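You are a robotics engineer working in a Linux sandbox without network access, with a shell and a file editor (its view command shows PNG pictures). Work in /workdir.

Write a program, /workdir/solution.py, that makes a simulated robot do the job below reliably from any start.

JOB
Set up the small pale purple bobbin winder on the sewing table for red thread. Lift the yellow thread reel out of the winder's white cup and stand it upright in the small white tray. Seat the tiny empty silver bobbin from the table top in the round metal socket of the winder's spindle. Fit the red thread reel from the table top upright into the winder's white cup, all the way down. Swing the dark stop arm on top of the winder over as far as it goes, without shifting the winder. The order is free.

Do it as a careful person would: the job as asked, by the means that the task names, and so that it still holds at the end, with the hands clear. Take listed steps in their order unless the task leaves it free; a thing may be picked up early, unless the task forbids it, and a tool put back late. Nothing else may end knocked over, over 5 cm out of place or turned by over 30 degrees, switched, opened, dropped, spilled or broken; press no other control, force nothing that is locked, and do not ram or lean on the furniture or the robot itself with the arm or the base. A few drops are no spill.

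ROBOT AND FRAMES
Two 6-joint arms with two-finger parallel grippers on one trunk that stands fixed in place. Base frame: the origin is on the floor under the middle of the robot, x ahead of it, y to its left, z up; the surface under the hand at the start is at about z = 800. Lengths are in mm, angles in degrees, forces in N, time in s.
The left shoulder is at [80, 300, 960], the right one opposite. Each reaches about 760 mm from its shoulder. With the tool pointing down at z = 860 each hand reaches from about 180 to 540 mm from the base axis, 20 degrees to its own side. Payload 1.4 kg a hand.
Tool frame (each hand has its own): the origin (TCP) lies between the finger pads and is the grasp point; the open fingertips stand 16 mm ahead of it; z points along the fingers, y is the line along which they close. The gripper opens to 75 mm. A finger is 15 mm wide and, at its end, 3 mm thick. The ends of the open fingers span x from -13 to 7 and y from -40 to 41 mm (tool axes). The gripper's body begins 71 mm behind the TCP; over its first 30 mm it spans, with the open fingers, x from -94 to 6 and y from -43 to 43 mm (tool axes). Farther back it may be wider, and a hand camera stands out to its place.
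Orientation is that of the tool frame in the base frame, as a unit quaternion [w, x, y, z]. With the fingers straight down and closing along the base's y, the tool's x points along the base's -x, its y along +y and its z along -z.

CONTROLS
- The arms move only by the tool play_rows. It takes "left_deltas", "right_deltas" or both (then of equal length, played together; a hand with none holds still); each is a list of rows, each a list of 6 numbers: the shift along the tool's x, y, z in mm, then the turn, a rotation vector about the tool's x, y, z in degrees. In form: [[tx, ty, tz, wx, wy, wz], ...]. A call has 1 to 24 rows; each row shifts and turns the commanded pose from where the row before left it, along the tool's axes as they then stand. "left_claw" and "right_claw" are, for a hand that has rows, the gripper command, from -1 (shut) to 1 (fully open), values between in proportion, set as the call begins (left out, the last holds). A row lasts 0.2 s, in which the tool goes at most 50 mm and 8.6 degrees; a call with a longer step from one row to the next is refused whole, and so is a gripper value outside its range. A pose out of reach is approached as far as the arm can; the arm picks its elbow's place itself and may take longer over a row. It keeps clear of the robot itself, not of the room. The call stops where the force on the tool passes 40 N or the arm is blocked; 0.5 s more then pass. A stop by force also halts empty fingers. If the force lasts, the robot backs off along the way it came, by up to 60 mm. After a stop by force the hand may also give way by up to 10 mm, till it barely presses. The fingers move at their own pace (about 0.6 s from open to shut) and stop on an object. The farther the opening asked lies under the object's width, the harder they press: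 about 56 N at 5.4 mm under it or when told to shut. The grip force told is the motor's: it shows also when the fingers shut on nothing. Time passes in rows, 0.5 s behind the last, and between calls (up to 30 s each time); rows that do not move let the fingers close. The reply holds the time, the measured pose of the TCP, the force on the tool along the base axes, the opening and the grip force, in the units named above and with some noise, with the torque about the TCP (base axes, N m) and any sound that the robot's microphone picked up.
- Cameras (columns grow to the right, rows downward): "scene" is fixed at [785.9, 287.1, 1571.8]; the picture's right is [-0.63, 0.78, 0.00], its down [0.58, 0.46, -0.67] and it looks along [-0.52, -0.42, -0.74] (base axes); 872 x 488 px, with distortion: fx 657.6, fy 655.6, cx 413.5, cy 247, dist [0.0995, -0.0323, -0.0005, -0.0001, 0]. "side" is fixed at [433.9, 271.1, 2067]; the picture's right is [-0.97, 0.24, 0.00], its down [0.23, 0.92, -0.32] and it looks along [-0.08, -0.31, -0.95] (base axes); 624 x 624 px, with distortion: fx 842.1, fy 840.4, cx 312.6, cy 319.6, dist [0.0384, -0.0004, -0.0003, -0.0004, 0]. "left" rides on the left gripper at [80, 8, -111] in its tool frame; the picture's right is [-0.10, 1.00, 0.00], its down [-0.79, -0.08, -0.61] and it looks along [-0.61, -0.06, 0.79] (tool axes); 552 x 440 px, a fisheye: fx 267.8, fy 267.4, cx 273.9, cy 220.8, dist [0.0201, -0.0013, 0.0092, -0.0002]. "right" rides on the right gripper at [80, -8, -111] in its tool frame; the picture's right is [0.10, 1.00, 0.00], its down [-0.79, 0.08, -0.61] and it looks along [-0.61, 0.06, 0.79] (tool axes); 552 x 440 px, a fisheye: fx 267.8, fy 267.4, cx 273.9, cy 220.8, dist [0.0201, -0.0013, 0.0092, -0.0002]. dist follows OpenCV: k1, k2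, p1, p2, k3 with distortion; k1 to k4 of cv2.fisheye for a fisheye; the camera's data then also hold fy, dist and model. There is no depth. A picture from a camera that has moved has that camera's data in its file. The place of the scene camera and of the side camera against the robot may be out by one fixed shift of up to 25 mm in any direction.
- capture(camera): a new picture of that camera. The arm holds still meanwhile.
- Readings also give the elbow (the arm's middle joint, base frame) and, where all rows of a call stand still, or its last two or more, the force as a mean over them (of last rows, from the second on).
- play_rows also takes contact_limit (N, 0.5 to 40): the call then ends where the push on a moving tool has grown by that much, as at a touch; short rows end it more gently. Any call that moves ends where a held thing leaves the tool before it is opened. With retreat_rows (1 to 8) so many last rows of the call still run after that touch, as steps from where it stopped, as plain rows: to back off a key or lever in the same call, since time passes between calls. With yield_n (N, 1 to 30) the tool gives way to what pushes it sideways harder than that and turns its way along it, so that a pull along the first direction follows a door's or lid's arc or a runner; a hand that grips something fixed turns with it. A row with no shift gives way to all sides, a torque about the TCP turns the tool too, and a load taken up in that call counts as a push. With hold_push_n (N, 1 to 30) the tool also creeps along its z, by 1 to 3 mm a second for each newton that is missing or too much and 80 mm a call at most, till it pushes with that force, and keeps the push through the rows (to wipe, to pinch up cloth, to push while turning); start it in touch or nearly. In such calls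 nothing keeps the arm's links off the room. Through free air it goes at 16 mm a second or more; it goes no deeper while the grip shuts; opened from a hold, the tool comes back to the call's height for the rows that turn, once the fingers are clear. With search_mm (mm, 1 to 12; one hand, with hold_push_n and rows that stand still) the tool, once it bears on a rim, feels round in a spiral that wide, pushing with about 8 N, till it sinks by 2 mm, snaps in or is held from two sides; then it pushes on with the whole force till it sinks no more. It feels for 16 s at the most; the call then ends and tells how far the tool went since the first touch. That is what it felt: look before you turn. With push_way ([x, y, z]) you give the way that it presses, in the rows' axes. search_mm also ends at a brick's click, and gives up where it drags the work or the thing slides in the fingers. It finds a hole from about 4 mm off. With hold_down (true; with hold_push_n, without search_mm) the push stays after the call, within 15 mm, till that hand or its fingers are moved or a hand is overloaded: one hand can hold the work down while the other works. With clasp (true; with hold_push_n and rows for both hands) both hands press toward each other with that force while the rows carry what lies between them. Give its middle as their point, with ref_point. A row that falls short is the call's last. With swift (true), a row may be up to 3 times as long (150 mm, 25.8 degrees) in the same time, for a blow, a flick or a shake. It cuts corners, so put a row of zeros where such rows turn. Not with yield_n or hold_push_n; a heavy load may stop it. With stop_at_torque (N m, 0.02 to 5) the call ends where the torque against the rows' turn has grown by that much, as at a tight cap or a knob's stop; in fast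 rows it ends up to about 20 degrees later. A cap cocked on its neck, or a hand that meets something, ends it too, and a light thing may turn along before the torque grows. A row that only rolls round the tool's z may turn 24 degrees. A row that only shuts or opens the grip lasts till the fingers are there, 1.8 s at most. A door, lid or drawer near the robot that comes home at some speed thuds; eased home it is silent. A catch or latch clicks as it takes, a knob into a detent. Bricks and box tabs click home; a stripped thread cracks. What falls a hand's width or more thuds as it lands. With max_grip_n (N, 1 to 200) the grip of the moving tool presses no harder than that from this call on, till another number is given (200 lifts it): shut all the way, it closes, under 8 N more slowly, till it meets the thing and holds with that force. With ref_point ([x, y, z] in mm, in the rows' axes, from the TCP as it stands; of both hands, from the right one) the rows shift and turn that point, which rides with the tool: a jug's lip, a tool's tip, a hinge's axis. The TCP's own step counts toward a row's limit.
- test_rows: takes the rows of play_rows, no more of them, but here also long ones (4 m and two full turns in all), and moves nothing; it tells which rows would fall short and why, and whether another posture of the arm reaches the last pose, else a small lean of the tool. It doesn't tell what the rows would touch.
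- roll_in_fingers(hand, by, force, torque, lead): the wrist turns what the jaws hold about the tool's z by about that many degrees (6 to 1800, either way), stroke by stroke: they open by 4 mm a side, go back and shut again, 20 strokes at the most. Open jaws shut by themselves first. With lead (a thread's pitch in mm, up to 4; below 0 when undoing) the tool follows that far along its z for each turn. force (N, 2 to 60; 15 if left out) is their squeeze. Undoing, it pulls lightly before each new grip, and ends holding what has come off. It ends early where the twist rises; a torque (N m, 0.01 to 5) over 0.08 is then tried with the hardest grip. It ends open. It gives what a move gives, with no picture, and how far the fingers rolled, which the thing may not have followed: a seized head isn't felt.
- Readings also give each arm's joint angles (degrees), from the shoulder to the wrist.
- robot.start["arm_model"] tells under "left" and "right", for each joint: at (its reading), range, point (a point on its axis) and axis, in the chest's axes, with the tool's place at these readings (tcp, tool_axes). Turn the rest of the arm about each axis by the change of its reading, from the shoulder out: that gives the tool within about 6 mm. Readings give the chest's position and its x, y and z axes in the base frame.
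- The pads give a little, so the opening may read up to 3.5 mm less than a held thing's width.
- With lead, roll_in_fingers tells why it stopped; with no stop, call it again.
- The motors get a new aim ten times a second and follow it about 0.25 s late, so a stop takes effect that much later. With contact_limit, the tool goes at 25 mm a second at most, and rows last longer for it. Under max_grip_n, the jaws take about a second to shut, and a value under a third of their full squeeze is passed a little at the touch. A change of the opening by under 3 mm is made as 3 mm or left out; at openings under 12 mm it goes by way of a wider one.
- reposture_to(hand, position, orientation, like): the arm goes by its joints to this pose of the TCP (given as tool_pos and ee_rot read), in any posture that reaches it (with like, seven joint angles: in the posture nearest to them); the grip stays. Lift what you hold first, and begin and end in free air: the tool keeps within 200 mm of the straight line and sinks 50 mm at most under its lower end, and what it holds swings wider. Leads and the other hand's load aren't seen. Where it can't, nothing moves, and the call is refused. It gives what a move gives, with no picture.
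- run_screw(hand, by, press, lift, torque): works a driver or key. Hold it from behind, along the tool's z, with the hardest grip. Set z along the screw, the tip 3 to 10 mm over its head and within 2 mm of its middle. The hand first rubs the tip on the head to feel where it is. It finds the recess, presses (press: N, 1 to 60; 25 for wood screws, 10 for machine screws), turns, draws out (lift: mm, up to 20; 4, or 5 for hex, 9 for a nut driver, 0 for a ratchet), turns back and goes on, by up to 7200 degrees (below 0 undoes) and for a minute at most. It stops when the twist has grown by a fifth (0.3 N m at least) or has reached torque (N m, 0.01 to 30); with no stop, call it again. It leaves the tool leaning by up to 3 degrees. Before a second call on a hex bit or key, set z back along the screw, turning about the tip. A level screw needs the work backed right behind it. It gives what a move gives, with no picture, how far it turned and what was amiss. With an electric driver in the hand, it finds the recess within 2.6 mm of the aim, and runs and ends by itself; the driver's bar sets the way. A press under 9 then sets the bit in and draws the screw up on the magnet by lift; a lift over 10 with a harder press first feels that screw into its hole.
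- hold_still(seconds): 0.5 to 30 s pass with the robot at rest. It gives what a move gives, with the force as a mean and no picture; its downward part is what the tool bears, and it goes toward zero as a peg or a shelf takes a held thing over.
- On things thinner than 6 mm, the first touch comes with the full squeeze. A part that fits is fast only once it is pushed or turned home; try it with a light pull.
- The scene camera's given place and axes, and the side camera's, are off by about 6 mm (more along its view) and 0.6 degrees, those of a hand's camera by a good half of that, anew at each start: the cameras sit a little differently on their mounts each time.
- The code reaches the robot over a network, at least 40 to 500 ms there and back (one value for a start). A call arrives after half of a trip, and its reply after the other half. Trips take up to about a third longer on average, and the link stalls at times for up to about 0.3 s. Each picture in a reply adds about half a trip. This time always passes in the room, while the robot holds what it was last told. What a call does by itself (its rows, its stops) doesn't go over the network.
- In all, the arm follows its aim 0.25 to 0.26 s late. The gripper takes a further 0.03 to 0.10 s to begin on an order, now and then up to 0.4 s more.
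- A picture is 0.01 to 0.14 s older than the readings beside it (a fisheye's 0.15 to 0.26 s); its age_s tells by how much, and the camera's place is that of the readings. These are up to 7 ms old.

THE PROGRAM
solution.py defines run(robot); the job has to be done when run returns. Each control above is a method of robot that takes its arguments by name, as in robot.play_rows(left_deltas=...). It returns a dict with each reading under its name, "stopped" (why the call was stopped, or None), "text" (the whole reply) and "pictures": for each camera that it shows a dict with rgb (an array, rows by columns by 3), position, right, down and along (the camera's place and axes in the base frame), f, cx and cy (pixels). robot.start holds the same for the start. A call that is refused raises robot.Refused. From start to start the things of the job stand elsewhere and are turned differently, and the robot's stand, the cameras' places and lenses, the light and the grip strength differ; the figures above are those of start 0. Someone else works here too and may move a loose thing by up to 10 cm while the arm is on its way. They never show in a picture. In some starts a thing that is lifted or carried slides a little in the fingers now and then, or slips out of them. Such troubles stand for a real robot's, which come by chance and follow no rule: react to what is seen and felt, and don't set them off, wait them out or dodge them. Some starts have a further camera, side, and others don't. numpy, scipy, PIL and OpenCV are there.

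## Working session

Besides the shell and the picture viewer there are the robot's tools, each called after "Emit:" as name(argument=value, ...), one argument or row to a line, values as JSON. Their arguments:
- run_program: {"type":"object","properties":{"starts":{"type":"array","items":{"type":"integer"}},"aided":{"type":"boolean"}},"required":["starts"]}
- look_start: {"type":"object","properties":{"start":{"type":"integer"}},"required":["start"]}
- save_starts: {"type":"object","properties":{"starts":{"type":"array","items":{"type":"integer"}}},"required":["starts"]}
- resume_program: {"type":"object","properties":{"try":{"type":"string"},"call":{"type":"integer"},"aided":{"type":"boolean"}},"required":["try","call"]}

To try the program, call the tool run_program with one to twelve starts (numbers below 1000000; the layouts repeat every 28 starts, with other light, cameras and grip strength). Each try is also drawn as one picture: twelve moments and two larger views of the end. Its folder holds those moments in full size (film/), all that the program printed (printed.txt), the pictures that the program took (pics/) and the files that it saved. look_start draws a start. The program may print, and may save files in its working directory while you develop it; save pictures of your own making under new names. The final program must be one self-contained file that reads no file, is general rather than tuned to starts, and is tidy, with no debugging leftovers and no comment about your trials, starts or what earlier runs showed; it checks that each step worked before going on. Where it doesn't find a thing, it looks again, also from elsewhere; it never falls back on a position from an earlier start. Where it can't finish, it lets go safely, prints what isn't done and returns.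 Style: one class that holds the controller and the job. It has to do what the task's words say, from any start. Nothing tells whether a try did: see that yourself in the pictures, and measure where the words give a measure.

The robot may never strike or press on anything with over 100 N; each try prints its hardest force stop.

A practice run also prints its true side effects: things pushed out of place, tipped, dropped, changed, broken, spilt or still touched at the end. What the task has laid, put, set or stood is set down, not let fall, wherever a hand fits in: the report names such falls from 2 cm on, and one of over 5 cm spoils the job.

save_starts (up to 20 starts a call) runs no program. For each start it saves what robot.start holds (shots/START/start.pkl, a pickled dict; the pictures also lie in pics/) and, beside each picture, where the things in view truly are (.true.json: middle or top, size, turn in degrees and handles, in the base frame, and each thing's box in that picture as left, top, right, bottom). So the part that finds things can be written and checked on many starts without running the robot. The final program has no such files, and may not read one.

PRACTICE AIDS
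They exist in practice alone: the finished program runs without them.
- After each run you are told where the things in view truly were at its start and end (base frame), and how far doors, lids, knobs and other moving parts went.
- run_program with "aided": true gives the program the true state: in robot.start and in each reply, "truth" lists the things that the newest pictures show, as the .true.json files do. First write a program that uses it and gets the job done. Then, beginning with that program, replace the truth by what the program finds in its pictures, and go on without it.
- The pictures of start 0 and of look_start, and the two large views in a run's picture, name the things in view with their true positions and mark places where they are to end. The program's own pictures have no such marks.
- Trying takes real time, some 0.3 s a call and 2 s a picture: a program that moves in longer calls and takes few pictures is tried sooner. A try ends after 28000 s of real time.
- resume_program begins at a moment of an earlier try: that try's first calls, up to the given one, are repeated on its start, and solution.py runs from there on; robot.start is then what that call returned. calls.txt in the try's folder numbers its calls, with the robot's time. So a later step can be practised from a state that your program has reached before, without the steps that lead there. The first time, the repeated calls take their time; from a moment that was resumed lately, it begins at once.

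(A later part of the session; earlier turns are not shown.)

Emit:
run_program(
  starts=[20,21,22,23,24,25,26,29,55,1000,2001,3002],
)

```text
start 20: the program ran to its end; ended at 193 s after 169 calls; force stops 0; side effects: none; picture: runs/017_start20/film.png
truly, at the start (base frame, mm): thread reel middle [590.0, -35.0, 883.0], turned 90.0 degrees; bobbin tray top [420.0, -110.0, 803.0], turned 90.0 degrees; empty bobbin middle [412.0, 12.0, 806.0], turned 121.0 degrees; winder spindle top [590.0, -110.0, 858.0], turned -90.0 degrees; thread reel middle [591.0, -279.0, 828.0], turned 6.0 degrees; winder reel cup top [590.0, -35.0, 855.0], turned -90.0 degrees; bobbin winder stop arm middle [580.0, -153.0, 867.0], turned to 0.0 degrees (shut 0.0, open 25.0); sewing machine power switch middle [535.0, 190.0, 832.0], turned to -0.0 degrees (shut 0.0, open 24.0); wound bobbin middle [575.0, 350.0, 866.0], turned 90.0 degrees; bobbin winder power switch middle [520.0, -145.0, 829.0], turned to -0.0 degrees (shut 0.0, open 24.0); bobbin tray middle [420.0, -110.0, 807.0], turned 90.0 degrees; sewing machine stitch dial middle [590.0, 210.0, 940.0], turned to -60.0 degrees (shut -60.0, open 60.0); sewing machine middle [642.0, 378.0, 953.0], turned -90.0 degrees; sewing machine speed dial middle [590.0, 205.0, 1040.0], turned to -60.0 degrees (shut -60.0, open 60.0); bobbin winder spindle middle [590.0, -110.0, 858.0], turned to -0.0 degrees (shut 0.0, open 360.0); sewing machine start key middle [598.0, 480.0, 975.0], slid to -0.0 (shut 0.0, open 3.0)
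truly, at the end (base frame, mm): thread reel middle [425.0, -106.0, 832.0], turned 92.0 degrees; bobbin tray top [421.0, -109.0, 803.0], turned 90.0 degrees; empty bobbin middle [591.0, -110.0, 864.0], turned 94.0 degrees; winder spindle top [590.0, -110.0, 858.0], turned -91.0 degrees; thread reel middle [588.0, -37.0, 883.0], turned 30.0 degrees; winder reel cup top [590.0, -35.0, 855.0], turned -90.0 degrees; bobbin winder stop arm middle [583.0, -141.0, 867.0], turned to 25.0 degrees (shut 0.0, open 25.0); sewing machine power switch middle [535.0, 190.0, 832.0], turned to -0.0 degrees (shut 0.0, open 24.0); wound bobbin middle [575.0, 350.0, 866.0], turned 90.0 degrees; sewing machine stitch dial middle [590.0, 210.0, 940.0], turned to -60.0 degrees (shut -60.0, open 60.0); sewing machine middle [642.0, 378.0, 953.0], turned -90.0 degrees; sewing machine speed dial middle [590.0, 205.0, 1040.0], turned to -60.0 degrees (shut -60.0, open 60.0); bobbin tray middle [421.0, -109.0, 807.0], turned 90.0 degrees; bobbin winder power switch middle [520.0, -145.0, 829.0], turned to -0.0 degrees (shut 0.0, open 24.0); sewing machine start key middle [598.0, 480.0, 975.0], slid to -0.0 (shut 0.0, open 3.0); sewing machine needle bar middle [638.0, 480.0, 917.0], slid to -0.0 (shut 0.0, open 18.0)
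truly, parts that move: bobbin winder stop arm turns from 0 (shut) to 25 (open) degrees: 0 at the start, 0 to 25 on the way, 25 at the end; sewing machine power switch turns from 0 (shut) to 24 (open) degrees: -0 at the start, -0 to -0 on the way, -0 at the end; bobbin winder power switch turns from 0 (shut) to 24 (open) degrees: -0 at the start, -0 to -0 on the way, -0 at the end; sewing machine stitch dial turns from -60 (shut) to 60 (open) degrees: -60 at the start, -60 to -60 on the way, -60 at the end; sewing machine speed dial turns from -60 (shut) to 60 (open) degrees: -60 at the start, -60 to -60 on the way, -60 at the end; bobbin winder spindle turns from 0 (shut) to 360 (open) degrees: -0 at the start, -1 to -0 on the way, -0.9 at the end; sewing machine start key slides from 0 (shut) to 3 (open) mm: -0 at the start, -0 to -0 on the way, -0 at the end; sewing machine needle bar slides from 0 (shut) to 18 (open) mm: -0 at the start, -0 to -0 on the way, -0 at the end

start 21: the program ran to its end; ended at 198 s after 175 calls; force stops 0; side effects: none; picture: runs/017_start21/film.png
truly, at the start (base frame, mm): thread reel middle [590.0, -85.0, 883.0], turned 90.0 degrees; bobbin tray top [420.0, -160.0, 803.0], turned 90.0 degrees; empty bobbin middle [448.0, 23.0, 806.0], turned 171.0 degrees; winder spindle top [590.0, -160.0, 858.0], turned -90.0 degrees; thread reel middle [439.0, -306.0, 828.0], turned -175.0 degrees; winder reel cup top [590.0, -85.0, 855.0], turned -90.0 degrees; bobbin winder stop arm middle [580.0, -203.0, 867.0], turned to 0.0 degrees (shut 0.0, open 25.0); bobbin tray middle [420.0, -160.0, 807.0], turned 90.0 degrees; bobbin winder power switch middle [520.0, -195.0, 829.0], turned to -0.0 degrees (shut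 0.0, open 24.0); wound bobbin middle [575.0, 300.0, 866.0], turned 90.0 degrees; sewing machine power switch middle [535.0, 140.0, 832.0], turned to -0.0 degrees (shut 0.0, open 24.0); bobbin winder spindle middle [590.0, -160.0, 858.0], turned to -0.0 degrees (shut 0.0, open 360.0); sewing machine stitch dial middle [590.0, 160.0, 940.0], turned to -60.0 degrees (shut -60.0, open 60.0); bobbin winder middle [580.0, -140.0, 834.0], turned -90.0 degrees; sewing machine middle [642.0, 328.0, 953.0], turned -90.0 degrees; sewing machine start key middle [598.0, 430.0, 975.0], slid to -0.0 (shut 0.0, open 3.0)
truly, at the end (base frame, mm): thread reel middle [423.0, -159.0, 832.0], turned 90.0 degrees; bobbin tray top [420.0, -160.0, 803.0], turned 90.0 degrees; empty bobbin middle [591.0, -160.0, 864.0], turned 148.0 degrees; winder spindle top [590.0, -160.0, 858.0], turned -89.0 degrees; thread reel middle [588.0, -85.0, 883.0], turned -153.0 degrees; winder reel cup top [590.0, -85.0, 855.0], turned -90.0 degrees; bobbin winder stop arm middle [583.0, -191.0, 867.0], turned to 25.0 degrees (shut 0.0, open 25.0); wound bobbin middle [575.0, 300.0, 866.0], turned 90.0 degrees; sewing machine power switch middle [535.0, 140.0, 832.0], turned to -0.0 degrees (shut 0.0, open 24.0); bobbin tray middle [420.0, -160.0, 807.0], turned 90.0 degrees; bobbin winder power switch middle [520.0, -195.0, 829.0], turned to -0.0 degrees (shut 0.0, open 24.0); sewing machine stitch dial middle [590.0, 160.0, 940.0], turned to -60.0 degrees (shut -60.0, open 60.0); sewing machine middle [642.0, 328.0, 953.0], turned -90.0 degrees; sewing machine start key middle [598.0, 430.0, 975.0], slid to -0.0 (shut 0.0, open 3.0); sewing machine needle bar middle [638.0, 430.0, 917.0], slid to -0.0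 (shut 0.0, open 18.0); sewing machine speed dial middle [590.0, 155.0, 1040.0], turned to -60.0 degrees (shut -60.0, open 60.0)
truly, parts that move: bobbin winder stop arm turns from 0 (shut) to 25 (open) degrees: 0 at the start, 0 to 25 on the way, 25 at the end; bobbin winder power switch turns from 0 (shut) to 24 (open) degrees: -0 at the start, -0 to -0 on the way, -0 at the end; sewing machine power switch turns from 0 (shut) to 24 (open) degrees: -0 at the start, -0 to -0 on the way, -0 at the end; bobbin winder spindle turns from 0 (shut) to 360 (open) degrees: -0 at the start, -0 to 0.7 on the way, 0.5 at the end; sewing machine stitch dial turns from -60 (shut) to 60 (open) degrees: -60 at the start, -60 to -60 on the way, -60 at the end; sewing machine start key slides from 0 (shut) to 3 (open) mm: -0 at the start, -0 to -0 on the way, -0 at the end; sewing machine needle bar slides from 0 (shut) to 18 (open) mm: -0 at the start, -0 to -0 on the way, -0 at the end; sewing machine speed dial turns from -60 (shut) to 60 (open) degrees: -60 at the start, -60 to -60 on the way, -60 at the end

start 22: the program ran to its end; ended at 200 s after 172 calls; force stops 0; side effects: none; picture: runs/017_start22/film.png
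truly, at the start (base frame, mm): thread reel middle [590.0, -35.0, 883.0], turned 90.0 degrees; bobbin tray top [420.0, -110.0, 803.0], turned 90.0 degrees; empty bobbin middle [536.0, 90.0, 806.0], turned -172.0 degrees; winder spindle top [590.0, -110.0, 858.0], turned -90.0 degrees; thread reel middle [540.0, -297.0, 828.0], turned 158.0 degrees; winder reel cup top [590.0, -35.0, 855.0], turned -90.0 degrees; bobbin winder stop arm middle [580.0, -153.0, 867.0], turned to 0.0 degrees (shut 0.0, open 25.0); sewing machine power switch middle [535.0, 190.0, 832.0], turned to -0.0 degrees (shut 0.0, open 24.0); wound bobbin middle [575.0, 350.0, 866.0], turned 90.0 degrees; bobbin winder power switch middle [520.0, -145.0, 829.0], turned to -0.0 degrees (shut 0.0, open 24.0); bobbin tray middle [420.0, -110.0, 807.0], turned 90.0 degrees; sewing machine stitch dial middle [590.0, 210.0, 940.0], turned to -60.0 degrees (shut -60.0, open 60.0); sewing machine middle [642.0, 378.0, 953.0], turned -90.0 degrees; sewing machine speed dial middle [590.0, 205.0, 1040.0], turned to -60.0 degrees (shut -60.0, open 60.0); bobbin winder spindle middle [590.0, -110.0, 858.0], turned to -0.0 degrees (shut 0.0, open 360.0); sewing machine start key middle [598.0, 480.0, 975.0], slid to -0.0 (shut 0.0, open 3.0)
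truly, at the end (base frame, mm): thread reel middle [422.0, -109.0, 832.0], turned 91.0 degrees; bobbin tray top [420.0, -110.0, 803.0], turned 90.0 degrees; empty bobbin middle [591.0, -110.0, 864.0], turned 167.0 degrees; winder spindle top [590.0, -110.0, 858.0], turned -90.0 degrees; thread reel middle [589.0, -36.0, 883.0], turned -176.0 degrees; winder reel cup top [590.0, -35.0, 855.0], turned -90.0 degrees; bobbin winder stop arm middle [583.0, -141.0, 867.0], turned to 25.0 degrees (shut 0.0, open 25.0); sewing machine power switch middle [535.0, 190.0, 832.0], turned to -0.0 degrees (shut 0.0, open 24.0); wound bobbin middle [575.0, 350.0, 866.0], turned 90.0 degrees; sewing machine stitch dial middle [590.0, 210.0, 940.0], turned to -60.0 degrees (shut -60.0, open 60.0); sewing machine middle [642.0, 378.0, 953.0], turned -90.0 degrees; sewing machine speed dial middle [590.0, 205.0, 1040.0], turned to -60.0 degrees (shut -60.0, open 60.0); bobbin tray middle [420.0, -110.0, 807.0], turned 90.0 degrees; bobbin winder power switch middle [520.0, -145.0, 829.0], turned to -0.0 degrees (shut 0.0, open 24.0); sewing machine start key middle [598.0, 480.0, 975.0], slid to -0.0 (shut 0.0, open 3.0); sewing machine needle bar middle [638.0, 480.0, 917.0], slid to -0.0 (shut 0.0, open 18.0)
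truly, parts that move: bobbin winder stop arm turns from 0 (shut) to 25 (open) degrees: 0 at the start, 0 to 25 on the way, 25 at the end; sewing machine power switch turns from 0 (shut) to 24 (open) degrees: -0 at the start, -0 to -0 on the way, -0 at the end; bobbin winder power switch turns from 0 (shut) to 24 (open) degrees: -0 at the start, -0 to -0 on the way, -0 at the end; sewing machine stitch dial turns from -60 (shut) to 60 (open) degrees: -60 at the start, -60 to -60 on the way, -60 at the end; sewing machine speed dial turns from -60 (shut) to 60 (open) degrees: -60 at the start, -60 to -60 on the way, -60 at the end; bobbin winder spindle turns from 0 (shut) to 360 (open) degrees: -0 at the start, -0.2 to -0 on the way, -0.2 at the end; sewing machine start key slides from 0 (shut) to 3 (open) mm: -0 at the start, -0 to -0 on the way, -0 at the end; sewing machine needle bar slides from 0 (shut) to 18 (open) mm: -0 at the start, -0 to -0 on the way, -0 at the end

start 23: the program ran to its end; ended at 172 s after 170 calls; force stops 0; side effects: none; picture: runs/017_start23/film.png
truly, at the start (base frame, mm): thread reel middle [590.0, -85.0, 883.0], turned 90.0 degrees; bobbin tray top [420.0, -160.0, 803.0], turned 90.0 degrees; empty bobbin middle [474.0, -57.0, 806.0], turned 84.0 degrees; winder spindle top [590.0, -160.0, 858.0], turned -90.0 degrees; thread reel middle [367.0, -260.0, 828.0], turned -62.0 degrees; winder reel cup top [590.0, -85.0, 855.0], turned -90.0 degrees; bobbin winder stop arm middle [580.0, -203.0, 867.0], turned to 0.0 degrees (shut 0.0, open 25.0); bobbin tray middle [420.0, -160.0, 807.0], turned 90.0 degrees; bobbin winder power switch middle [520.0, -195.0, 829.0], turned to -0.0 degrees (shut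 0.0, open 24.0); wound bobbin middle [575.0, 300.0, 866.0], turned 90.0 degrees; sewing machine power switch middle [535.0, 140.0, 832.0], turned to -0.0 degrees (shut 0.0, open 24.0); bobbin winder spindle middle [590.0, -160.0, 858.0], turned to -0.0 degrees (shut 0.0, open 360.0); sewing machine stitch dial middle [590.0, 160.0, 940.0], turned to -60.0 degrees (shut -60.0, open 60.0); bobbin winder middle [580.0, -140.0, 834.0], turned -90.0 degrees; sewing machine middle [642.0, 328.0, 953.0], turned -90.0 degrees; sewing machine start key middle [598.0, 430.0, 975.0], slid to -0.0 (shut 0.0, open 3.0)
truly, at the end (base frame, mm): thread reel middle [424.0, -158.0, 832.0], turned 91.0 degrees; bobbin tray top [422.0, -159.0, 803.0], turned 90.0 degrees; empty bobbin middle [591.0, -160.0, 864.0], turned 69.0 degrees; winder spindle top [590.0, -160.0, 858.0], turned -80.0 degrees; thread reel middle [588.0, -85.0, 883.0], turned -49.0 degrees; winder reel cup top [590.0, -85.0, 855.0], turned -90.0 degrees; bobbin winder stop arm middle [583.0, -191.0, 867.0], turned to 25.0 degrees (shut 0.0, open 25.0); wound bobbin middle [575.0, 300.0, 866.0], turned 90.0 degrees; sewing machine power switch middle [535.0, 140.0, 832.0], turned to -0.0 degrees (shut 0.0, open 24.0); bobbin tray middle [422.0, -159.0, 807.0], turned 90.0 degrees; bobbin winder power switch middle [520.0, -195.0, 829.0], turned to -0.0 degrees (shut 0.0, open 24.0); sewing machine stitch dial middle [590.0, 160.0, 940.0], turned to -60.0 degrees (shut -60.0, open 60.0); sewing machine middle [642.0, 328.0, 953.0], turned -90.0 degrees; sewing machine start key middle [598.0, 430.0, 975.0], slid to -0.0 (shut 0.0, open 3.0); sewing machine needle bar middle [638.0, 430.0, 917.0], slid to -0.0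 (shut 0.0, open 18.0); bobbin winder spindle middle [590.0, -160.0, 858.0], turned to 9.8 degrees (shut 0.0, open 360.0)
truly, parts that move: bobbin winder stop arm turns from 0 (shut) to 25 (open) degrees: 0 at the start, 0 to 25 on the way, 25 at the end; bobbin winder power switch turns from 0 (shut) to 24 (open) degrees: -0 at the start, -0 to -0 on the way, -0 at the end; sewing machine power switch turns from 0 (shut) to 24 (open) degrees: -0 at the start, -0 to -0 on the way, -0 at the end; bobbin winder spindle turns from 0 (shut) to 360 (open) degrees: -0 at the start, -0 to 9.8 on the way, 9.8 at the end; sewing machine stitch dial turns from -60 (shut) to 60 (open) degrees: -60 at the start, -60 to -60 on the way, -60 at the end; sewing machine start key slides from 0 (shut) to 3 (open) mm: -0 at the start, -0 to -0 on the way, -0 at the end; sewing machine needle bar slides from 0 (shut) to 18 (open) mm: -0 at the start, -0 to -0 on the way, -0 at the end; sewing machine speed dial turns from -60 (shut) to 60 (open) degrees: -60 at the start, -60 to -60 on the way, -60 at the end

start 24: the program ran to its end; ended at 207 s after 186 calls; force stops 0; side effects: none; picture: runs/017_start24/film.png
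truly, at the start (base frame, mm): thread reel middle [590.0, -85.0, 883.0], turned 90.0 degrees; bobbin tray top [420.0, -160.0, 803.0], turned 90.0 degrees; empty bobbin middle [401.0, 1.0, 806.0], turned -131.0 degrees; winder spindle top [590.0, -160.0, 858.0], turned -90.0 degrees; thread reel middle [494.0, -298.0, 828.0], turned 166.0 degrees; winder reel cup top [590.0, -85.0, 855.0], turned -90.0 degrees; bobbin winder stop arm middle [580.0, -203.0, 867.0], turned to 0.0 degrees (shut 0.0, open 25.0); bobbin tray middle [420.0, -160.0, 807.0], turned 90.0 degrees; bobbin winder power switch middle [520.0, -195.0, 829.0], turned to -0.0 degrees (shut 0.0, open 24.0); wound bobbin middle [575.0, 300.0, 866.0], turned 90.0 degrees; sewing machine power switch middle [535.0, 140.0, 832.0], turned to -0.0 degrees (shut 0.0, open 24.0); bobbin winder spindle middle [590.0, -160.0, 858.0], turned to -0.0 degrees (shut 0.0, open 360.0); bobbin winder middle [580.0, -140.0, 834.0], turned -90.0 degrees; sewing machine stitch dial middle [590.0, 160.0, 940.0], turned to -60.0 degrees (shut -60.0, open 60.0); sewing machine middle [642.0, 328.0, 953.0], turned -90.0 degrees; sewing machine start key middle [598.0, 430.0, 975.0], slid to -0.0 (shut 0.0, open 3.0)
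truly, at the end (base frame, mm): thread reel middle [423.0, -161.0, 832.0], turned 90.0 degrees; bobbin tray top [422.0, -159.0, 803.0], turned 90.0 degrees; empty bobbin middle [590.0, -159.0, 864.0], turned -159.0 degrees; winder spindle top [590.0, -160.0, 858.0], turned -94.0 degrees; thread reel middle [589.0, -86.0, 883.0], turned -172.0 degrees; winder reel cup top [590.0, -85.0, 855.0], turned -90.0 degrees; bobbin winder stop arm middle [583.0, -191.0, 867.0], turned to 25.0 degrees (shut 0.0, open 25.0); wound bobbin middle [575.0, 300.0, 866.0], turned 90.0 degrees; sewing machine power switch middle [535.0, 140.0, 832.0], turned to -0.0 degrees (shut 0.0, open 24.0); bobbin tray middle [422.0, -159.0, 807.0], turned 90.0 degrees; bobbin winder power switch middle [520.0, -195.0, 829.0], turned to -0.0 degrees (shut 0.0, open 24.0); sewing machine stitch dial middle [590.0, 160.0, 940.0], turned to -60.0 degrees (shut -60.0, open 60.0); sewing machine middle [642.0, 328.0, 953.0], turned -90.0 degrees; sewing machine start key middle [598.0, 430.0, 975.0], slid to -0.0 (shut 0.0, open 3.0); sewing machine needle bar middle [638.0, 430.0, 917.0], slid to -0.0 (shut 0.0, open 18.0); bobbin winder spindle middle [590.0, -160.0, 858.0], turned to -3.9 degrees (shut 0.0, open 360.0)
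truly, parts that move: bobbin winder stop arm turns from 0 (shut) to 25 (open) degrees: 0 at the start, 0 to 25 on the way, 25 at the end; bobbin winder power switch turns from 0 (shut) to 24 (open) degrees: -0 at the start, -0 to -0 on the way, -0 at the end; sewing machine power switch turns from 0 (shut) to 24 (open) degrees: -0 at the start, -0 to -0 on the way, -0 at the end; bobbin winder spindle turns from 0 (shut) to 360 (open) degrees: -0 at the start, -4.3 to -0 on the way, -3.9 at the end; sewing machine stitch dial turns from -60 (shut) to 60 (open) degrees: -60 at the start, -60 to -60 on the way, -60 at the end; sewing machine start key slides from 0 (shut) to 3 (open) mm: -0 at the start, -0 to -0 on the way, -0 at the end; sewing machine needle bar slides from 0 (shut) to 18 (open) mm: -0 at the start, -0 to -0 on the way, -0 at the end; sewing machine speed dial turns from -60 (shut) to 60 (open) degrees: -60 at the start, -60 to -60 on the way, -60 at the end
[22 v6 t31] < pick bobbin False
[25 v7 t35] < inspect bobbin False

start 25: the program ran to its end; ended at 188 s after 179 calls; force stops 0; side effects: none; picture: runs/017_start25/film.png
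truly, at the start (base frame, mm): thread reel middle [590.0, -35.0, 883.0], turned 90.0 degrees; bobbin tray top [420.0, -110.0, 803.0], turned 90.0 degrees; empty bobbin middle [501.0, 119.0, 806.0], turned -109.0 degrees; winder spindle top [590.0, -110.0, 858.0], turned -90.0 degrees; thread reel middle [521.0, -369.0, 828.0], turned 120.0 degrees; winder reel cup top [590.0, -35.0, 855.0], turned -90.0 degrees; bobbin winder stop arm middle [580.0, -153.0, 867.0], turned to 0.0 degrees (shut 0.0, open 25.0); sewing machine power switch middle [535.0, 190.0, 832.0], turned to -0.0 degrees (shut 0.0, open 24.0); wound bobbin middle [575.0, 350.0, 866.0], turned 90.0 degrees; bobbin winder power switch middle [520.0, -145.0, 829.0], turned to -0.0 degrees (shut 0.0, open 24.0); bobbin tray middle [420.0, -110.0, 807.0], turned 90.0 degrees; sewing machine stitch dial middle [590.0, 210.0, 940.0], turned to -60.0 degrees (shut -60.0, open 60.0); sewing machine middle [642.0, 378.0, 953.0], turned -90.0 degrees; sewing machine speed dial middle [590.0, 205.0, 1040.0], turned to -60.0 degrees (shut -60.0, open 60.0); bobbin winder spindle middle [590.0, -110.0, 858.0], turned to -0.0 degrees (shut 0.0, open 360.0); sewing machine start key middle [598.0, 480.0, 975.0], slid to -0.0 (shut 0.0, open 3.0)
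truly, at the end (base frame, mm): thread reel middle [422.0, -109.0, 832.0], turned 92.0 degrees; bobbin tray top [420.0, -110.0, 803.0], turned 90.0 degrees; empty bobbin middle [591.0, -110.0, 864.0], turned -125.0 degrees; winder spindle top [590.0, -110.0, 858.0], turned -92.0 degrees; thread reel middle [588.0, -36.0, 883.0], turned 156.0 degrees; winder reel cup top [590.0, -35.0, 855.0], turned -90.0 degrees; bobbin winder stop arm middle [583.0, -141.0, 867.0], turned to 25.0 degrees (shut 0.0, open 25.0); sewing machine power switch middle [535.0, 190.0, 832.0], turned to -0.0 degrees (shut 0.0, open 24.0); wound bobbin middle [575.0, 350.0, 866.0], turned 90.0 degrees; sewing machine stitch dial middle [590.0, 210.0, 940.0], turned to -60.0 degrees (shut -60.0, open 60.0); sewing machine middle [642.0, 378.0, 953.0], turned -90.0 degrees; sewing machine speed dial middle [590.0, 205.0, 1040.0], turned to -60.0 degrees (shut -60.0, open 60.0); bobbin tray middle [420.0, -110.0, 807.0], turned 90.0 degrees; bobbin winder power switch middle [520.0, -145.0, 829.0], turned to -0.0 degrees (shut 0.0, open 24.0); sewing machine start key middle [598.0, 480.0, 975.0], slid to -0.0 (shut 0.0, open 3.0); sewing machine needle bar middle [638.0, 480.0, 917.0], slid to -0.0 (shut 0.0, open 18.0)
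truly, parts that move: bobbin winder stop arm turns from 0 (shut) to 25 (open) degrees: 0 at the start, 0 to 25 on the way, 25 at the end; sewing machine power switch turns from 0 (shut) to 24 (open) degrees: -0 at the start, -0 to -0 on the way, -0 at the end; bobbin winder power switch turns from 0 (shut) to 24 (open) degrees: -0 at the start, -0 to -0 on the way, -0 at the end; sewing machine stitch dial turns from -60 (shut) to 60 (open) degrees: -60 at the start, -60 to -60 on the way, -60 at the end; sewing machine speed dial turns from -60 (shut) to 60 (open) degrees: -60 at the start, -60 to -60 on the way, -60 at the end; bobbin winder spindle turns from 0 (shut) to 360 (open) degrees: -0 at the start, -2.4 to -0 on the way, -2.3 at the end; sewing machine start key slides from 0 (shut) to 3 (open) mm: -0 at the start, -0 to -0 on the way, -0 at the end; sewing machine needle bar slides from 0 (shut) to 18 (open) mm: -0 at the start, -0 to -0 on the way, -0 at the end

start 26: the program ran to its end; ended at 230 s after 202 calls; force stops 0; side effects: none; picture: runs/017_start26/film.png
truly, at the start (base frame, mm): thread reel middle [590.0, -35.0, 883.0], turned 90.0 degrees; bobbin tray top [420.0, -110.0, 803.0], turned 90.0 degrees; empty bobbin middle [460.0, 63.0, 806.0], turned -135.0 degrees; winder spindle top [590.0, -110.0, 858.0], turned -90.0 degrees; thread reel middle [390.0, -297.0, 828.0], turned -85.0 degrees; winder reel cup top [590.0, -35.0, 855.0], turned -90.0 degrees; bobbin winder stop arm middle [580.0, -153.0, 867.0], turned to 0.0 degrees (shut 0.0, open 25.0); sewing machine power switch middle [535.0, 190.0, 832.0], turned to -0.0 degrees (shut 0.0, open 24.0); wound bobbin middle [575.0, 350.0, 866.0],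 turned 90.0 degrees; bobbin winder power switch middle [520.0, -145.0, 829.0], turned to -0.0 degrees (shut 0.0, open 24.0); bobbin tray middle [420.0, -110.0, 807.0], turned 90.0 degrees; sewing machine stitch dial middle [590.0, 210.0, 940.0], turned to -60.0 degrees (shut -60.0, open 60.0); sewing machine middle [642.0, 378.0, 953.0], turned -90.0 degrees; sewing machine speed dial middle [590.0, 205.0, 1040.0], turned to -60.0 degrees (shut -60.0, open 60.0); bobbin winder spindle middle [590.0, -110.0, 858.0], turned to -0.0 degrees (shut 0.0, open 360.0); bobbin winder middle [580.0, -90.0, 834.0], turned -90.0 degrees
truly, at the end (base frame, mm): thread reel middle [428.0, -105.0, 832.0], turned 92.0 degrees; bobbin tray top [421.0, -109.0, 803.0], turned 90.0 degrees; empty bobbin middle [590.0, -110.0, 864.0], turned -157.0 degrees; winder spindle top [590.0, -110.0, 858.0], turned -89.0 degrees; thread reel middle [590.0, -33.0, 883.0], turned -58.0 degrees; winder reel cup top [590.0, -35.0, 855.0], turned -90.0 degrees; bobbin winder stop arm middle [583.0, -141.0, 867.0], turned to 25.0 degrees (shut 0.0, open 25.0); sewing machine power switch middle [535.0, 190.0, 832.0], turned to -0.0 degrees (shut 0.0, open 24.0); wound bobbin middle [575.0, 350.0, 866.0], turned 90.0 degrees; sewing machine stitch dial middle [590.0, 210.0, 940.0], turned to -60.0 degrees (shut -60.0, open 60.0); sewing machine middle [642.0, 378.0, 953.0], turned -90.0 degrees; sewing machine speed dial middle [590.0, 205.0, 1040.0], turned to -60.0 degrees (shut -60.0, open 60.0); bobbin winder power switch middle [520.0, -145.0, 829.0], turned to -0.0 degrees (shut 0.0, open 24.0); bobbin tray middle [421.0, -109.0, 807.0], turned 90.0 degrees; sewing machine start key middle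 [598.0, 480.0, 975.0], slid to -0.0 (shut 0.0, open 3.0); sewing machine needle bar middle [638.0, 480.0, 917.0], slid to -0.0 (shut 0.0, open 18.0)
truly, parts that move: bobbin winder stop arm turns from 0 (shut) to 25 (open) degrees: 0 at the start, 0 to 25 on the way, 25 at the end; sewing machine power switch turns from 0 (shut) to 24 (open) degrees: -0 at the start, -0 to -0 on the way, -0 at the end; bobbin winder power switch turns from 0 (shut) to 24 (open) degrees: -0 at the start, -0 to -0 on the way, -0 at the end; sewing machine stitch dial turns from -60 (shut) to 60 (open) degrees: -60 at the start, -60 to -60 on the way, -60 at the end; sewing machine speed dial turns from -60 (shut) to 60 (open) degrees: -60 at the start, -60 to -60 on the way, -60 at the end; bobbin winder spindle turns from 0 (shut) to 360 (open) degrees: -0 at the start, -0 to 1.4 on the way, 1.4 at the end; sewing machine start key slides from 0 (shut) to 3 (open) mm: -0 at the start, -0 to -0 on the way, -0 at the end; sewing machine needle bar slides from 0 (shut) to 18 (open) mm: -0 at the start, -0 to -0 on the way, -0 at the end

start 29: the program ran to its end; ended at 191 s after 180 calls; force stops 0; side effects: none; picture: runs/017_start29/film.png
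truly, at the start (base frame, mm): thread reel middle [590.0, -35.0, 883.0], turned 90.0 degrees; bobbin tray top [420.0, -110.0, 803.0], turned 90.0 degrees; empty bobbin middle [562.0, 32.0, 806.0], turned -93.0 degrees; winder spindle top [590.0, -110.0, 858.0], turned -90.0 degrees; thread reel middle [580.0, -342.0, 828.0], turned 19.0 degrees; winder reel cup top [590.0, -35.0, 855.0], turned -90.0 degrees; bobbin winder stop arm middle [580.0, -153.0, 867.0], turned to 0.0 degrees (shut 0.0, open 25.0); sewing machine power switch middle [535.0, 190.0, 832.0], turned to -0.0 degrees (shut 0.0, open 24.0); wound bobbin middle [575.0, 350.0, 866.0], turned 90.0 degrees; bobbin winder power switch middle [520.0, -145.0, 829.0], turned to -0.0 degrees (shut 0.0, open 24.0); bobbin tray middle [420.0, -110.0, 807.0], turned 90.0 degrees; sewing machine stitch dial middle [590.0, 210.0, 940.0], turned to -60.0 degrees (shut -60.0, open 60.0); sewing machine middle [642.0, 378.0, 953.0], turned -90.0 degrees; sewing machine speed dial middle [590.0, 205.0, 1040.0], turned to -60.0 degrees (shut -60.0, open 60.0); bobbin winder spindle middle [590.0, -110.0, 858.0], turned to -0.0 degrees (shut 0.0, open 360.0); sewing machine start key middle [598.0, 480.0, 975.0], slid to -0.0 (shut 0.0, open 3.0)
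truly, at the end (base frame, mm): thread reel middle [424.0, -108.0, 832.0], turned 91.0 degrees; bobbin tray top [421.0, -110.0, 803.0], turned 90.0 degrees; empty bobbin middle [590.0, -109.0, 864.0], turned -52.0 degrees; winder spindle top [590.0, -110.0, 858.0], turned -101.0 degrees; thread reel middle [588.0, -36.0, 883.0], turned 49.0 degrees; winder reel cup top [590.0, -35.0, 855.0], turned -90.0 degrees; bobbin winder stop arm middle [583.0, -141.0, 867.0], turned to 25.0 degrees (shut 0.0, open 25.0); sewing machine power switch middle [535.0, 190.0, 832.0], turned to -0.0 degrees (shut 0.0, open 24.0); wound bobbin middle [575.0, 350.0, 866.0], turned 90.0 degrees; sewing machine stitch dial middle [590.0, 210.0, 940.0], turned to -60.0 degrees (shut -60.0, open 60.0); sewing machine middle [642.0, 378.0, 953.0], turned -90.0 degrees; sewing machine speed dial middle [590.0, 205.0, 1040.0], turned to -60.0 degrees (shut -60.0, open 60.0); bobbin tray middle [421.0, -110.0, 807.0], turned 90.0 degrees; bobbin winder power switch middle [520.0, -145.0, 829.0], turned to -0.0 degrees (shut 0.0, open 24.0); sewing machine start key middle [598.0, 480.0, 975.0], slid to -0.0 (shut 0.0, open 3.0); sewing machine needle bar middle [638.0, 480.0, 917.0], slid to -0.0 (shut 0.0, open 18.0)
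truly, parts that move: bobbin winder stop arm turns from 0 (shut) to 25 (open) degrees: 0 at the start, 0 to 25 on the way, 25 at the end; sewing machine power switch turns from 0 (shut) to 24 (open) degrees: -0 at the start, -0 to -0 on the way, -0 at the end; bobbin winder power switch turns from 0 (shut) to 24 (open) degrees: -0 at the start, -0 to -0 on the way, -0 at the end; sewing machine stitch dial turns from -60 (shut) to 60 (open) degrees: -60 at the start, -60 to -60 on the way, -60 at the end; sewing machine speed dial turns from -60 (shut) to 60 (open) degrees: -60 at the start, -60 to -60 on the way, -60 at the end; bobbin winder spindle turns from 0 (shut) to 360 (open) degrees: -0 at the start, -10.9 to -0 on the way, -10.7 at the end; sewing machine start key slides from 0 (shut) to 3 (open) mm: -0 at the start, -0 to -0 on the way, -0 at the end; sewing machine needle bar slides from 0 (shut) to 18 (open) mm: -0 at the start, -0 to -0 on the way, -0 at the end

start 55: the program ran to its end; ended at 190 s after 186 calls; force stops 0; side effects: none; picture: runs/017_start55/film.png
truly, at the start (base frame, mm): thread reel middle [590.0, -35.0, 883.0], turned 90.0 degrees; bobbin tray top [420.0, -110.0, 803.0], turned 90.0 degrees; empty bobbin middle [547.0, 45.0, 806.0], turned -93.0 degrees; winder spindle top [590.0, -110.0, 858.0], turned -90.0 degrees; thread reel middle [512.0, -254.0, 828.0], turned -147.0 degrees; winder reel cup top [590.0, -35.0, 855.0], turned -90.0 degrees; bobbin winder stop arm middle [580.0, -153.0, 867.0], turned to 0.0 degrees (shut 0.0, open 25.0); sewing machine power switch middle [535.0, 190.0, 832.0], turned to -0.0 degrees (shut 0.0, open 24.0); wound bobbin middle [575.0, 350.0, 866.0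], turned 90.0 degrees; bobbin winder power switch middle [520.0, -145.0, 829.0], turned to -0.0 degrees (shut 0.0, open 24.0); bobbin tray middle [420.0, -110.0, 807.0], turned 90.0 degrees; sewing machine stitch dial middle [590.0, 210.0, 940.0], turned to -60.0 degrees (shut -60.0, open 60.0); sewing machine middle [642.0, 378.0, 953.0], turned -90.0 degrees; sewing machine speed dial middle [590.0, 205.0, 1040.0], turned to -60.0 degrees (shut -60.0, open 60.0); bobbin winder spindle middle [590.0, -110.0, 858.0], turned to -0.0 degrees (shut 0.0, open 360.0); bobbin winder middle [580.0, -90.0, 834.0], turned -90.0 degrees
truly, at the end (base frame, mm): thread reel middle [423.0, -109.0, 832.0], turned 92.0 degrees; bobbin tray top [420.0, -110.0, 803.0], turned 90.0 degrees; empty bobbin middle [591.0, -110.0, 864.0], turned -56.0 degrees; winder spindle top [590.0, -110.0, 858.0], turned -79.0 degrees; thread reel middle [589.0, -36.0, 883.0], turned -126.0 degrees; winder reel cup top [590.0, -35.0, 855.0], turned -90.0 degrees; bobbin winder stop arm middle [583.0, -141.0, 867.0], turned to 25.0 degrees (shut 0.0, open 25.0); sewing machine power switch middle [535.0, 190.0, 832.0], turned to -0.0 degrees (shut 0.0, open 24.0); wound bobbin middle [575.0, 350.0, 866.0], turned 90.0 degrees; sewing machine stitch dial middle [590.0, 210.0, 940.0], turned to -60.0 degrees (shut -60.0, open 60.0); sewing machine middle [642.0, 378.0, 953.0], turned -90.0 degrees; sewing machine speed dial middle [590.0, 205.0, 1040.0], turned to -60.0 degrees (shut -60.0, open 60.0); bobbin tray middle [420.0, -110.0, 807.0], turned 90.0 degrees; bobbin winder power switch middle [520.0, -145.0, 829.0], turned to -0.0 degrees (shut 0.0, open 24.0); sewing machine start key middle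 [598.0, 480.0, 975.0], slid to -0.0 (shut 0.0, open 3.0); sewing machine needle bar middle [638.0, 480.0, 917.0], slid to -0.0 (shut 0.0, open 18.0)
truly, parts that move: bobbin winder stop arm turns from 0 (shut) to 25 (open) degrees: 0 at the start, 0 to 25 on the way, 25 at the end; sewing machine power switch turns from 0 (shut) to 24 (open) degrees: -0 at the start, -0 to -0 on the way, -0 at the end; bobbin winder power switch turns from 0 (shut) to 24 (open) degrees: -0 at the start, -0 to -0 on the way, -0 at the end; sewing machine stitch dial turns from -60 (shut) to 60 (open) degrees: -60 at the start, -60 to -60 on the way, -60 at the end; sewing machine speed dial turns from -60 (shut) to 60 (open) degrees: -60 at the start, -60 to -60 on the way, -60 at the end; bobbin winder spindle turns from 0 (shut) to 360 (open) degrees: -0 at the start, -0 to 11.1 on the way, 11.1 at the end; sewing machine start key slides from 0 (shut) to 3 (open) mm: -0 at the start, -0 to -0 on the way, -0 at the end; sewing machine needle bar slides from 0 (shut) to 18 (open) mm: -0 at the start, -0 to -0 on the way, -0 at the end

start 1000: the program ran to its end; ended at 204 s after 162 calls; force stops 0; side effects: none; picture: runs/017_start1000/film.png
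truly, at the start (base frame, mm): thread reel middle [590.0, -35.0, 883.0], turned 90.0 degrees; bobbin tray top [420.0, -110.0, 803.0], turned 90.0 degrees; empty bobbin middle [412.0, 12.0, 806.0], turned 121.0 degrees; winder spindle top [590.0, -110.0, 858.0], turned -90.0 degrees; thread reel middle [591.0, -279.0, 828.0], turned 6.0 degrees; winder reel cup top [590.0, -35.0, 855.0], turned -90.0 degrees; bobbin winder stop arm middle [580.0, -153.0, 867.0], turned to 0.0 degrees (shut 0.0, open 25.0); sewing machine power switch middle [535.0, 190.0, 832.0], turned to -0.0 degrees (shut 0.0, open 24.0); wound bobbin middle [575.0, 350.0, 866.0], turned 90.0 degrees; bobbin winder power switch middle [520.0, -145.0, 829.0], turned to -0.0 degrees (shut 0.0, open 24.0); bobbin tray middle [420.0, -110.0, 807.0], turned 90.0 degrees; sewing machine stitch dial middle [590.0, 210.0, 940.0], turned to -60.0 degrees (shut -60.0, open 60.0); sewing machine middle [642.0, 378.0, 953.0], turned -90.0 degrees; sewing machine speed dial middle [590.0, 205.0, 1040.0], turned to -60.0 degrees (shut -60.0, open 60.0); bobbin winder spindle middle [590.0, -110.0, 858.0], turned to -0.0 degrees (shut 0.0, open 360.0); sewing machine start key middle [598.0, 480.0, 975.0], slid to -0.0 (shut 0.0, open 3.0)
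truly, at the end (base frame, mm): thread reel middle [424.0, -108.0, 832.0], turned 92.0 degrees; bobbin tray top [420.0, -110.0, 803.0], turned 90.0 degrees; empty bobbin middle [591.0, -110.0, 864.0], turned 97.0 degrees; winder spindle top [590.0, -110.0, 858.0], turned -82.0 degrees; thread reel middle [589.0, -36.0, 883.0], turned 30.0 degrees; winder reel cup top [590.0, -35.0, 855.0], turned -90.0 degrees; bobbin winder stop arm middle [583.0, -141.0, 867.0], turned to 25.0 degrees (shut 0.0, open 25.0); sewing machine power switch middle [535.0, 190.0, 832.0], turned to -0.0 degrees (shut 0.0, open 24.0); wound bobbin middle [575.0, 350.0, 866.0], turned 90.0 degrees; sewing machine stitch dial middle [590.0, 210.0, 940.0], turned to -60.0 degrees (shut -60.0, open 60.0); sewing machine middle [642.0, 378.0, 953.0], turned -90.0 degrees; sewing machine speed dial middle [590.0, 205.0, 1040.0], turned to -60.0 degrees (shut -60.0, open 60.0); bobbin tray middle [420.0, -110.0, 807.0], turned 90.0 degrees; bobbin winder power switch middle [520.0, -145.0, 829.0], turned to -0.0 degrees (shut 0.0, open 24.0); sewing machine start key middle [598.0, 480.0, 975.0], slid to -0.0 (shut 0.0, open 3.0); sewing machine needle bar middle [638.0, 480.0, 917.0], slid to -0.0 (shut 0.0, open 18.0)
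truly, parts that move: bobbin winder stop arm turns from 0 (shut) to 25 (open) degrees: 0 at the start, 0 to 25 on the way, 25 at the end; sewing machine power switch turns from 0 (shut) to 24 (open) degrees: -0 at the start, -0 to -0 on the way, -0 at the end; bobbin winder power switch turns from 0 (shut) to 24 (open) degrees: -0 at the start, -0 to -0 on the way, -0 at the end; sewing machine stitch dial turns from -60 (shut) to 60 (open) degrees: -60 at the start, -60 to -60 on the way, -60 at the end; sewing machine speed dial turns from -60 (shut) to 60 (open) degrees: -60 at the start, -60 to -60 on the way, -60 at the end; bobbin winder spindle turns from 0 (shut) to 360 (open) degrees: -0 at the start, -0 to 7.5 on the way, 7.5 at the end; sewing machine start key slides from 0 (shut) to 3 (open) mm: -0 at the start, -0 to -0 on the way, -0 at the end; sewing machine needle bar slides from 0 (shut) to 18 (open) mm: -0 at the start, -0 to -0 on the way, -0 at the end

start 2001: the program ran to its end; ended at 224 s after 182 calls; force stops 0; side effects: none; picture: runs/017_start2001/film.png
truly, at the start (base frame, mm): thread reel middle [540.0, -35.0, 883.0], turned 90.0 degrees; bobbin tray top [370.0, -110.0, 803.0], turned 90.0 degrees; empty bobbin middle [363.0, 90.0, 806.0], turned 175.0 degrees; winder spindle top [540.0, -110.0, 858.0], turned -90.0 degrees; thread reel middle [424.0, -243.0, 828.0], turned -159.0 degrees; winder reel cup top [540.0, -35.0, 855.0], turned -90.0 degrees; bobbin winder stop arm middle [530.0, -153.0, 867.0], turned to 0.0 degrees (shut 0.0, open 25.0); sewing machine power switch middle [485.0, 190.0, 832.0], turned to -0.0 degrees (shut 0.0, open 24.0); sewing machine stitch dial middle [540.0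, 210.0, 940.0], turned to -60.0 degrees (shut -60.0, open 60.0); bobbin winder power switch middle [470.0, -145.0, 829.0], turned to -0.0 degrees (shut 0.0, open 24.0); sewing machine middle [592.0, 378.0, 953.0], turned -90.0 degrees; bobbin tray middle [370.0, -110.0, 807.0], turned 90.0 degrees; sewing machine speed dial middle [540.0, 205.0, 1040.0], turned to -60.0 degrees (shut -60.0, open 60.0); bobbin winder spindle middle [540.0, -110.0, 858.0], turned to -0.0 degrees (shut 0.0, open 360.0); sewing machine start key middle [548.0, 480.0, 975.0], slid to -0.0 (shut 0.0, open 3.0); bobbin winder middle [530.0, -90.0, 834.0], turned -90.0 degrees
truly, at the end (base frame, mm): thread reel middle [375.0, -104.0, 832.0], turned 93.0 degrees; bobbin tray top [373.0, -108.0, 803.0], turned 90.0 degrees; empty bobbin middle [541.0, -110.0, 864.0], turned 144.0 degrees; winder spindle top [540.0, -110.0, 858.0], turned -97.0 degrees; thread reel middle [538.0, -36.0, 883.0], turned -141.0 degrees; winder reel cup top [540.0, -35.0, 855.0], turned -90.0 degrees; bobbin winder stop arm middle [533.0, -141.0, 867.0], turned to 25.0 degrees (shut 0.0, open 25.0); wound bobbin middle [525.0, 350.0, 866.0], turned 90.0 degrees; sewing machine power switch middle [485.0, 190.0, 832.0], turned to -0.0 degrees (shut 0.0, open 24.0); sewing machine stitch dial middle [540.0, 210.0, 940.0], turned to -60.0 degrees (shut -60.0, open 60.0); sewing machine middle [592.0, 378.0, 953.0], turned -90.0 degrees; sewing machine speed dial middle [540.0, 205.0, 1040.0], turned to -60.0 degrees (shut -60.0, open 60.0); bobbin winder power switch middle [470.0, -145.0, 829.0], turned to -0.0 degrees (shut 0.0, open 24.0); sewing machine start key middle [548.0, 480.0, 975.0], slid to -0.0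 (shut 0.0, open 3.0); bobbin tray middle [373.0, -108.0, 807.0], turned 90.0 degrees; sewing machine needle bar middle [588.0, 480.0, 917.0], slid to -0.0 (shut 0.0, open 18.0)
truly, parts that move: bobbin winder stop arm turns from 0 (shut) to 25 (open) degrees: 0 at the start, 0 to 25 on the way, 25 at the end; sewing machine power switch turns from 0 (shut) to 24 (open) degrees: -0 at the start, -0 to -0 on the way, -0 at the end; sewing machine stitch dial turns from -60 (shut) to 60 (open) degrees: -60 at the start, -60 to -60 on the way, -60 at the end; bobbin winder power switch turns from 0 (shut) to 24 (open) degrees: -0 at the start, -0 to -0 on the way, -0 at the end; sewing machine speed dial turns from -60 (shut) to 60 (open) degrees: -60 at the start, -60 to -60 on the way, -60 at the end; bobbin winder spindle turns from 0 (shut) to 360 (open) degrees: -0 at the start, -6.8 to -0 on the way, -6.8 at the end; sewing machine start key slides from 0 (shut) to 3 (open) mm: -0 at the start, -0 to -0 on the way, -0 at the end; sewing machine needle bar slides from 0 (shut) to 18 (open) mm: -0 at the start, -0 to -0 on the way, -0 at the end

start 3002: the program ran to its end; ended at 207 s after 172 calls; force stops 0; side effects: none; picture: runs/017_start3002/film.png
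truly, at the start (base frame, mm): thread reel middle [590.0, -35.0, 883.0], turned 90.0 degrees; bobbin tray top [420.0, -110.0, 803.0], turned 90.0 degrees; empty bobbin middle [430.0, 131.0, 806.0], turned 5.0 degrees; winder spindle top [590.0, -110.0, 858.0], turned -90.0 degrees; thread reel middle [460.0, -359.0, 828.0], turned 111.0 degrees; winder reel cup top [590.0, -35.0, 855.0], turned -90.0 degrees; bobbin winder stop arm middle [580.0, -153.0, 867.0], turned to 0.0 degrees (shut 0.0, open 25.0); sewing machine power switch middle [535.0, 190.0, 832.0], turned to -0.0 degrees (shut 0.0, open 24.0); wound bobbin middle [575.0, 350.0, 866.0], turned 90.0 degrees; bobbin winder power switch middle [520.0, -145.0, 829.0], turned to -0.0 degrees (shut 0.0, open 24.0); bobbin tray middle [420.0, -110.0, 807.0], turned 90.0 degrees; sewing machine stitch dial middle [590.0, 210.0, 940.0], turned to -60.0 degrees (shut -60.0, open 60.0); sewing machine middle [642.0, 378.0, 953.0], turned -90.0 degrees; sewing machine speed dial middle [590.0, 205.0, 1040.0], turned to -60.0 degrees (shut -60.0, open 60.0); bobbin winder spindle middle [590.0, -110.0, 858.0], turned to -0.0 degrees (shut 0.0, open 360.0); sewing machine start key middle [598.0, 480.0, 975.0], slid to -0.0 (shut 0.0, open 3.0)
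truly, at the end (base frame, mm): thread reel middle [424.0, -109.0, 832.0], turned 91.0 degrees; bobbin tray top [420.0, -110.0, 803.0], turned 90.0 degrees; empty bobbin middle [590.0, -110.0, 864.0], turned -12.0 degrees; winder spindle top [590.0, -110.0, 858.0], turned -91.0 degrees; thread reel middle [589.0, -36.0, 883.0], turned 147.0 degrees; winder reel cup top [590.0, -35.0, 855.0], turned -90.0 degrees; bobbin winder stop arm middle [583.0, -141.0, 867.0], turned to 25.0 degrees (shut 0.0, open 25.0); sewing machine power switch middle [535.0, 190.0, 832.0], turned to -0.0 degrees (shut 0.0, open 24.0); wound bobbin middle [575.0, 350.0, 866.0], turned 90.0 degrees; sewing machine stitch dial middle [590.0, 210.0, 940.0], turned to -60.0 degrees (shut -60.0, open 60.0); sewing machine middle [642.0, 378.0, 953.0], turned -90.0 degrees; sewing machine speed dial middle [590.0, 205.0, 1040.0], turned to -60.0 degrees (shut -60.0, open 60.0); bobbin winder power switch middle [520.0, -145.0, 829.0], turned to -0.0 degrees (shut 0.0, open 24.0); bobbin tray middle [420.0, -110.0, 807.0], turned 90.0 degrees; sewing machine start key middle [598.0, 480.0, 975.0], slid to -0.0 (shut 0.0, open 3.0); sewing machine needle bar middle [638.0, 480.0, 917.0], slid to -0.0 (shut 0.0, open 18.0)
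truly, parts that move: bobbin winder stop arm turns from 0 (shut) to 25 (open) degrees: 0 at the start, 0 to 25 on the way, 25 at the end; sewing machine power switch turns from 0 (shut) to 24 (open) degrees: -0 at the start, -0 to -0 on the way, -0 at the end; bobbin winder power switch turns from 0 (shut) to 24 (open) degrees: -0 at the start, -0 to -0 on the way, -0 at the end; sewing machine stitch dial turns from -60 (shut) to 60 (open) degrees: -60 at the start, -60 to -60 on the way, -60 at the end; sewing machine speed dial turns from -60 (shut) to 60 (open) degrees: -60 at the start, -60 to -60 on the way, -60 at the end; bobbin winder spindle turns from 0 (shut) to 360 (open) degrees: -0 at the start, -0.5 to -0 on the way, -0.5 at the end; sewing machine start key slides from 0 (shut) to 3 (open) mm: -0 at the start, -0 to -0 on the way, -0 at the end; sewing machine needle bar slides from 0 (shut) to 18 (open) mm: -0 at the start, -0 to -0 on the way, -0 at the end
[21 v6 t31] < pick bobbin False
[24 v7 t36] < inspect bobbin False
```

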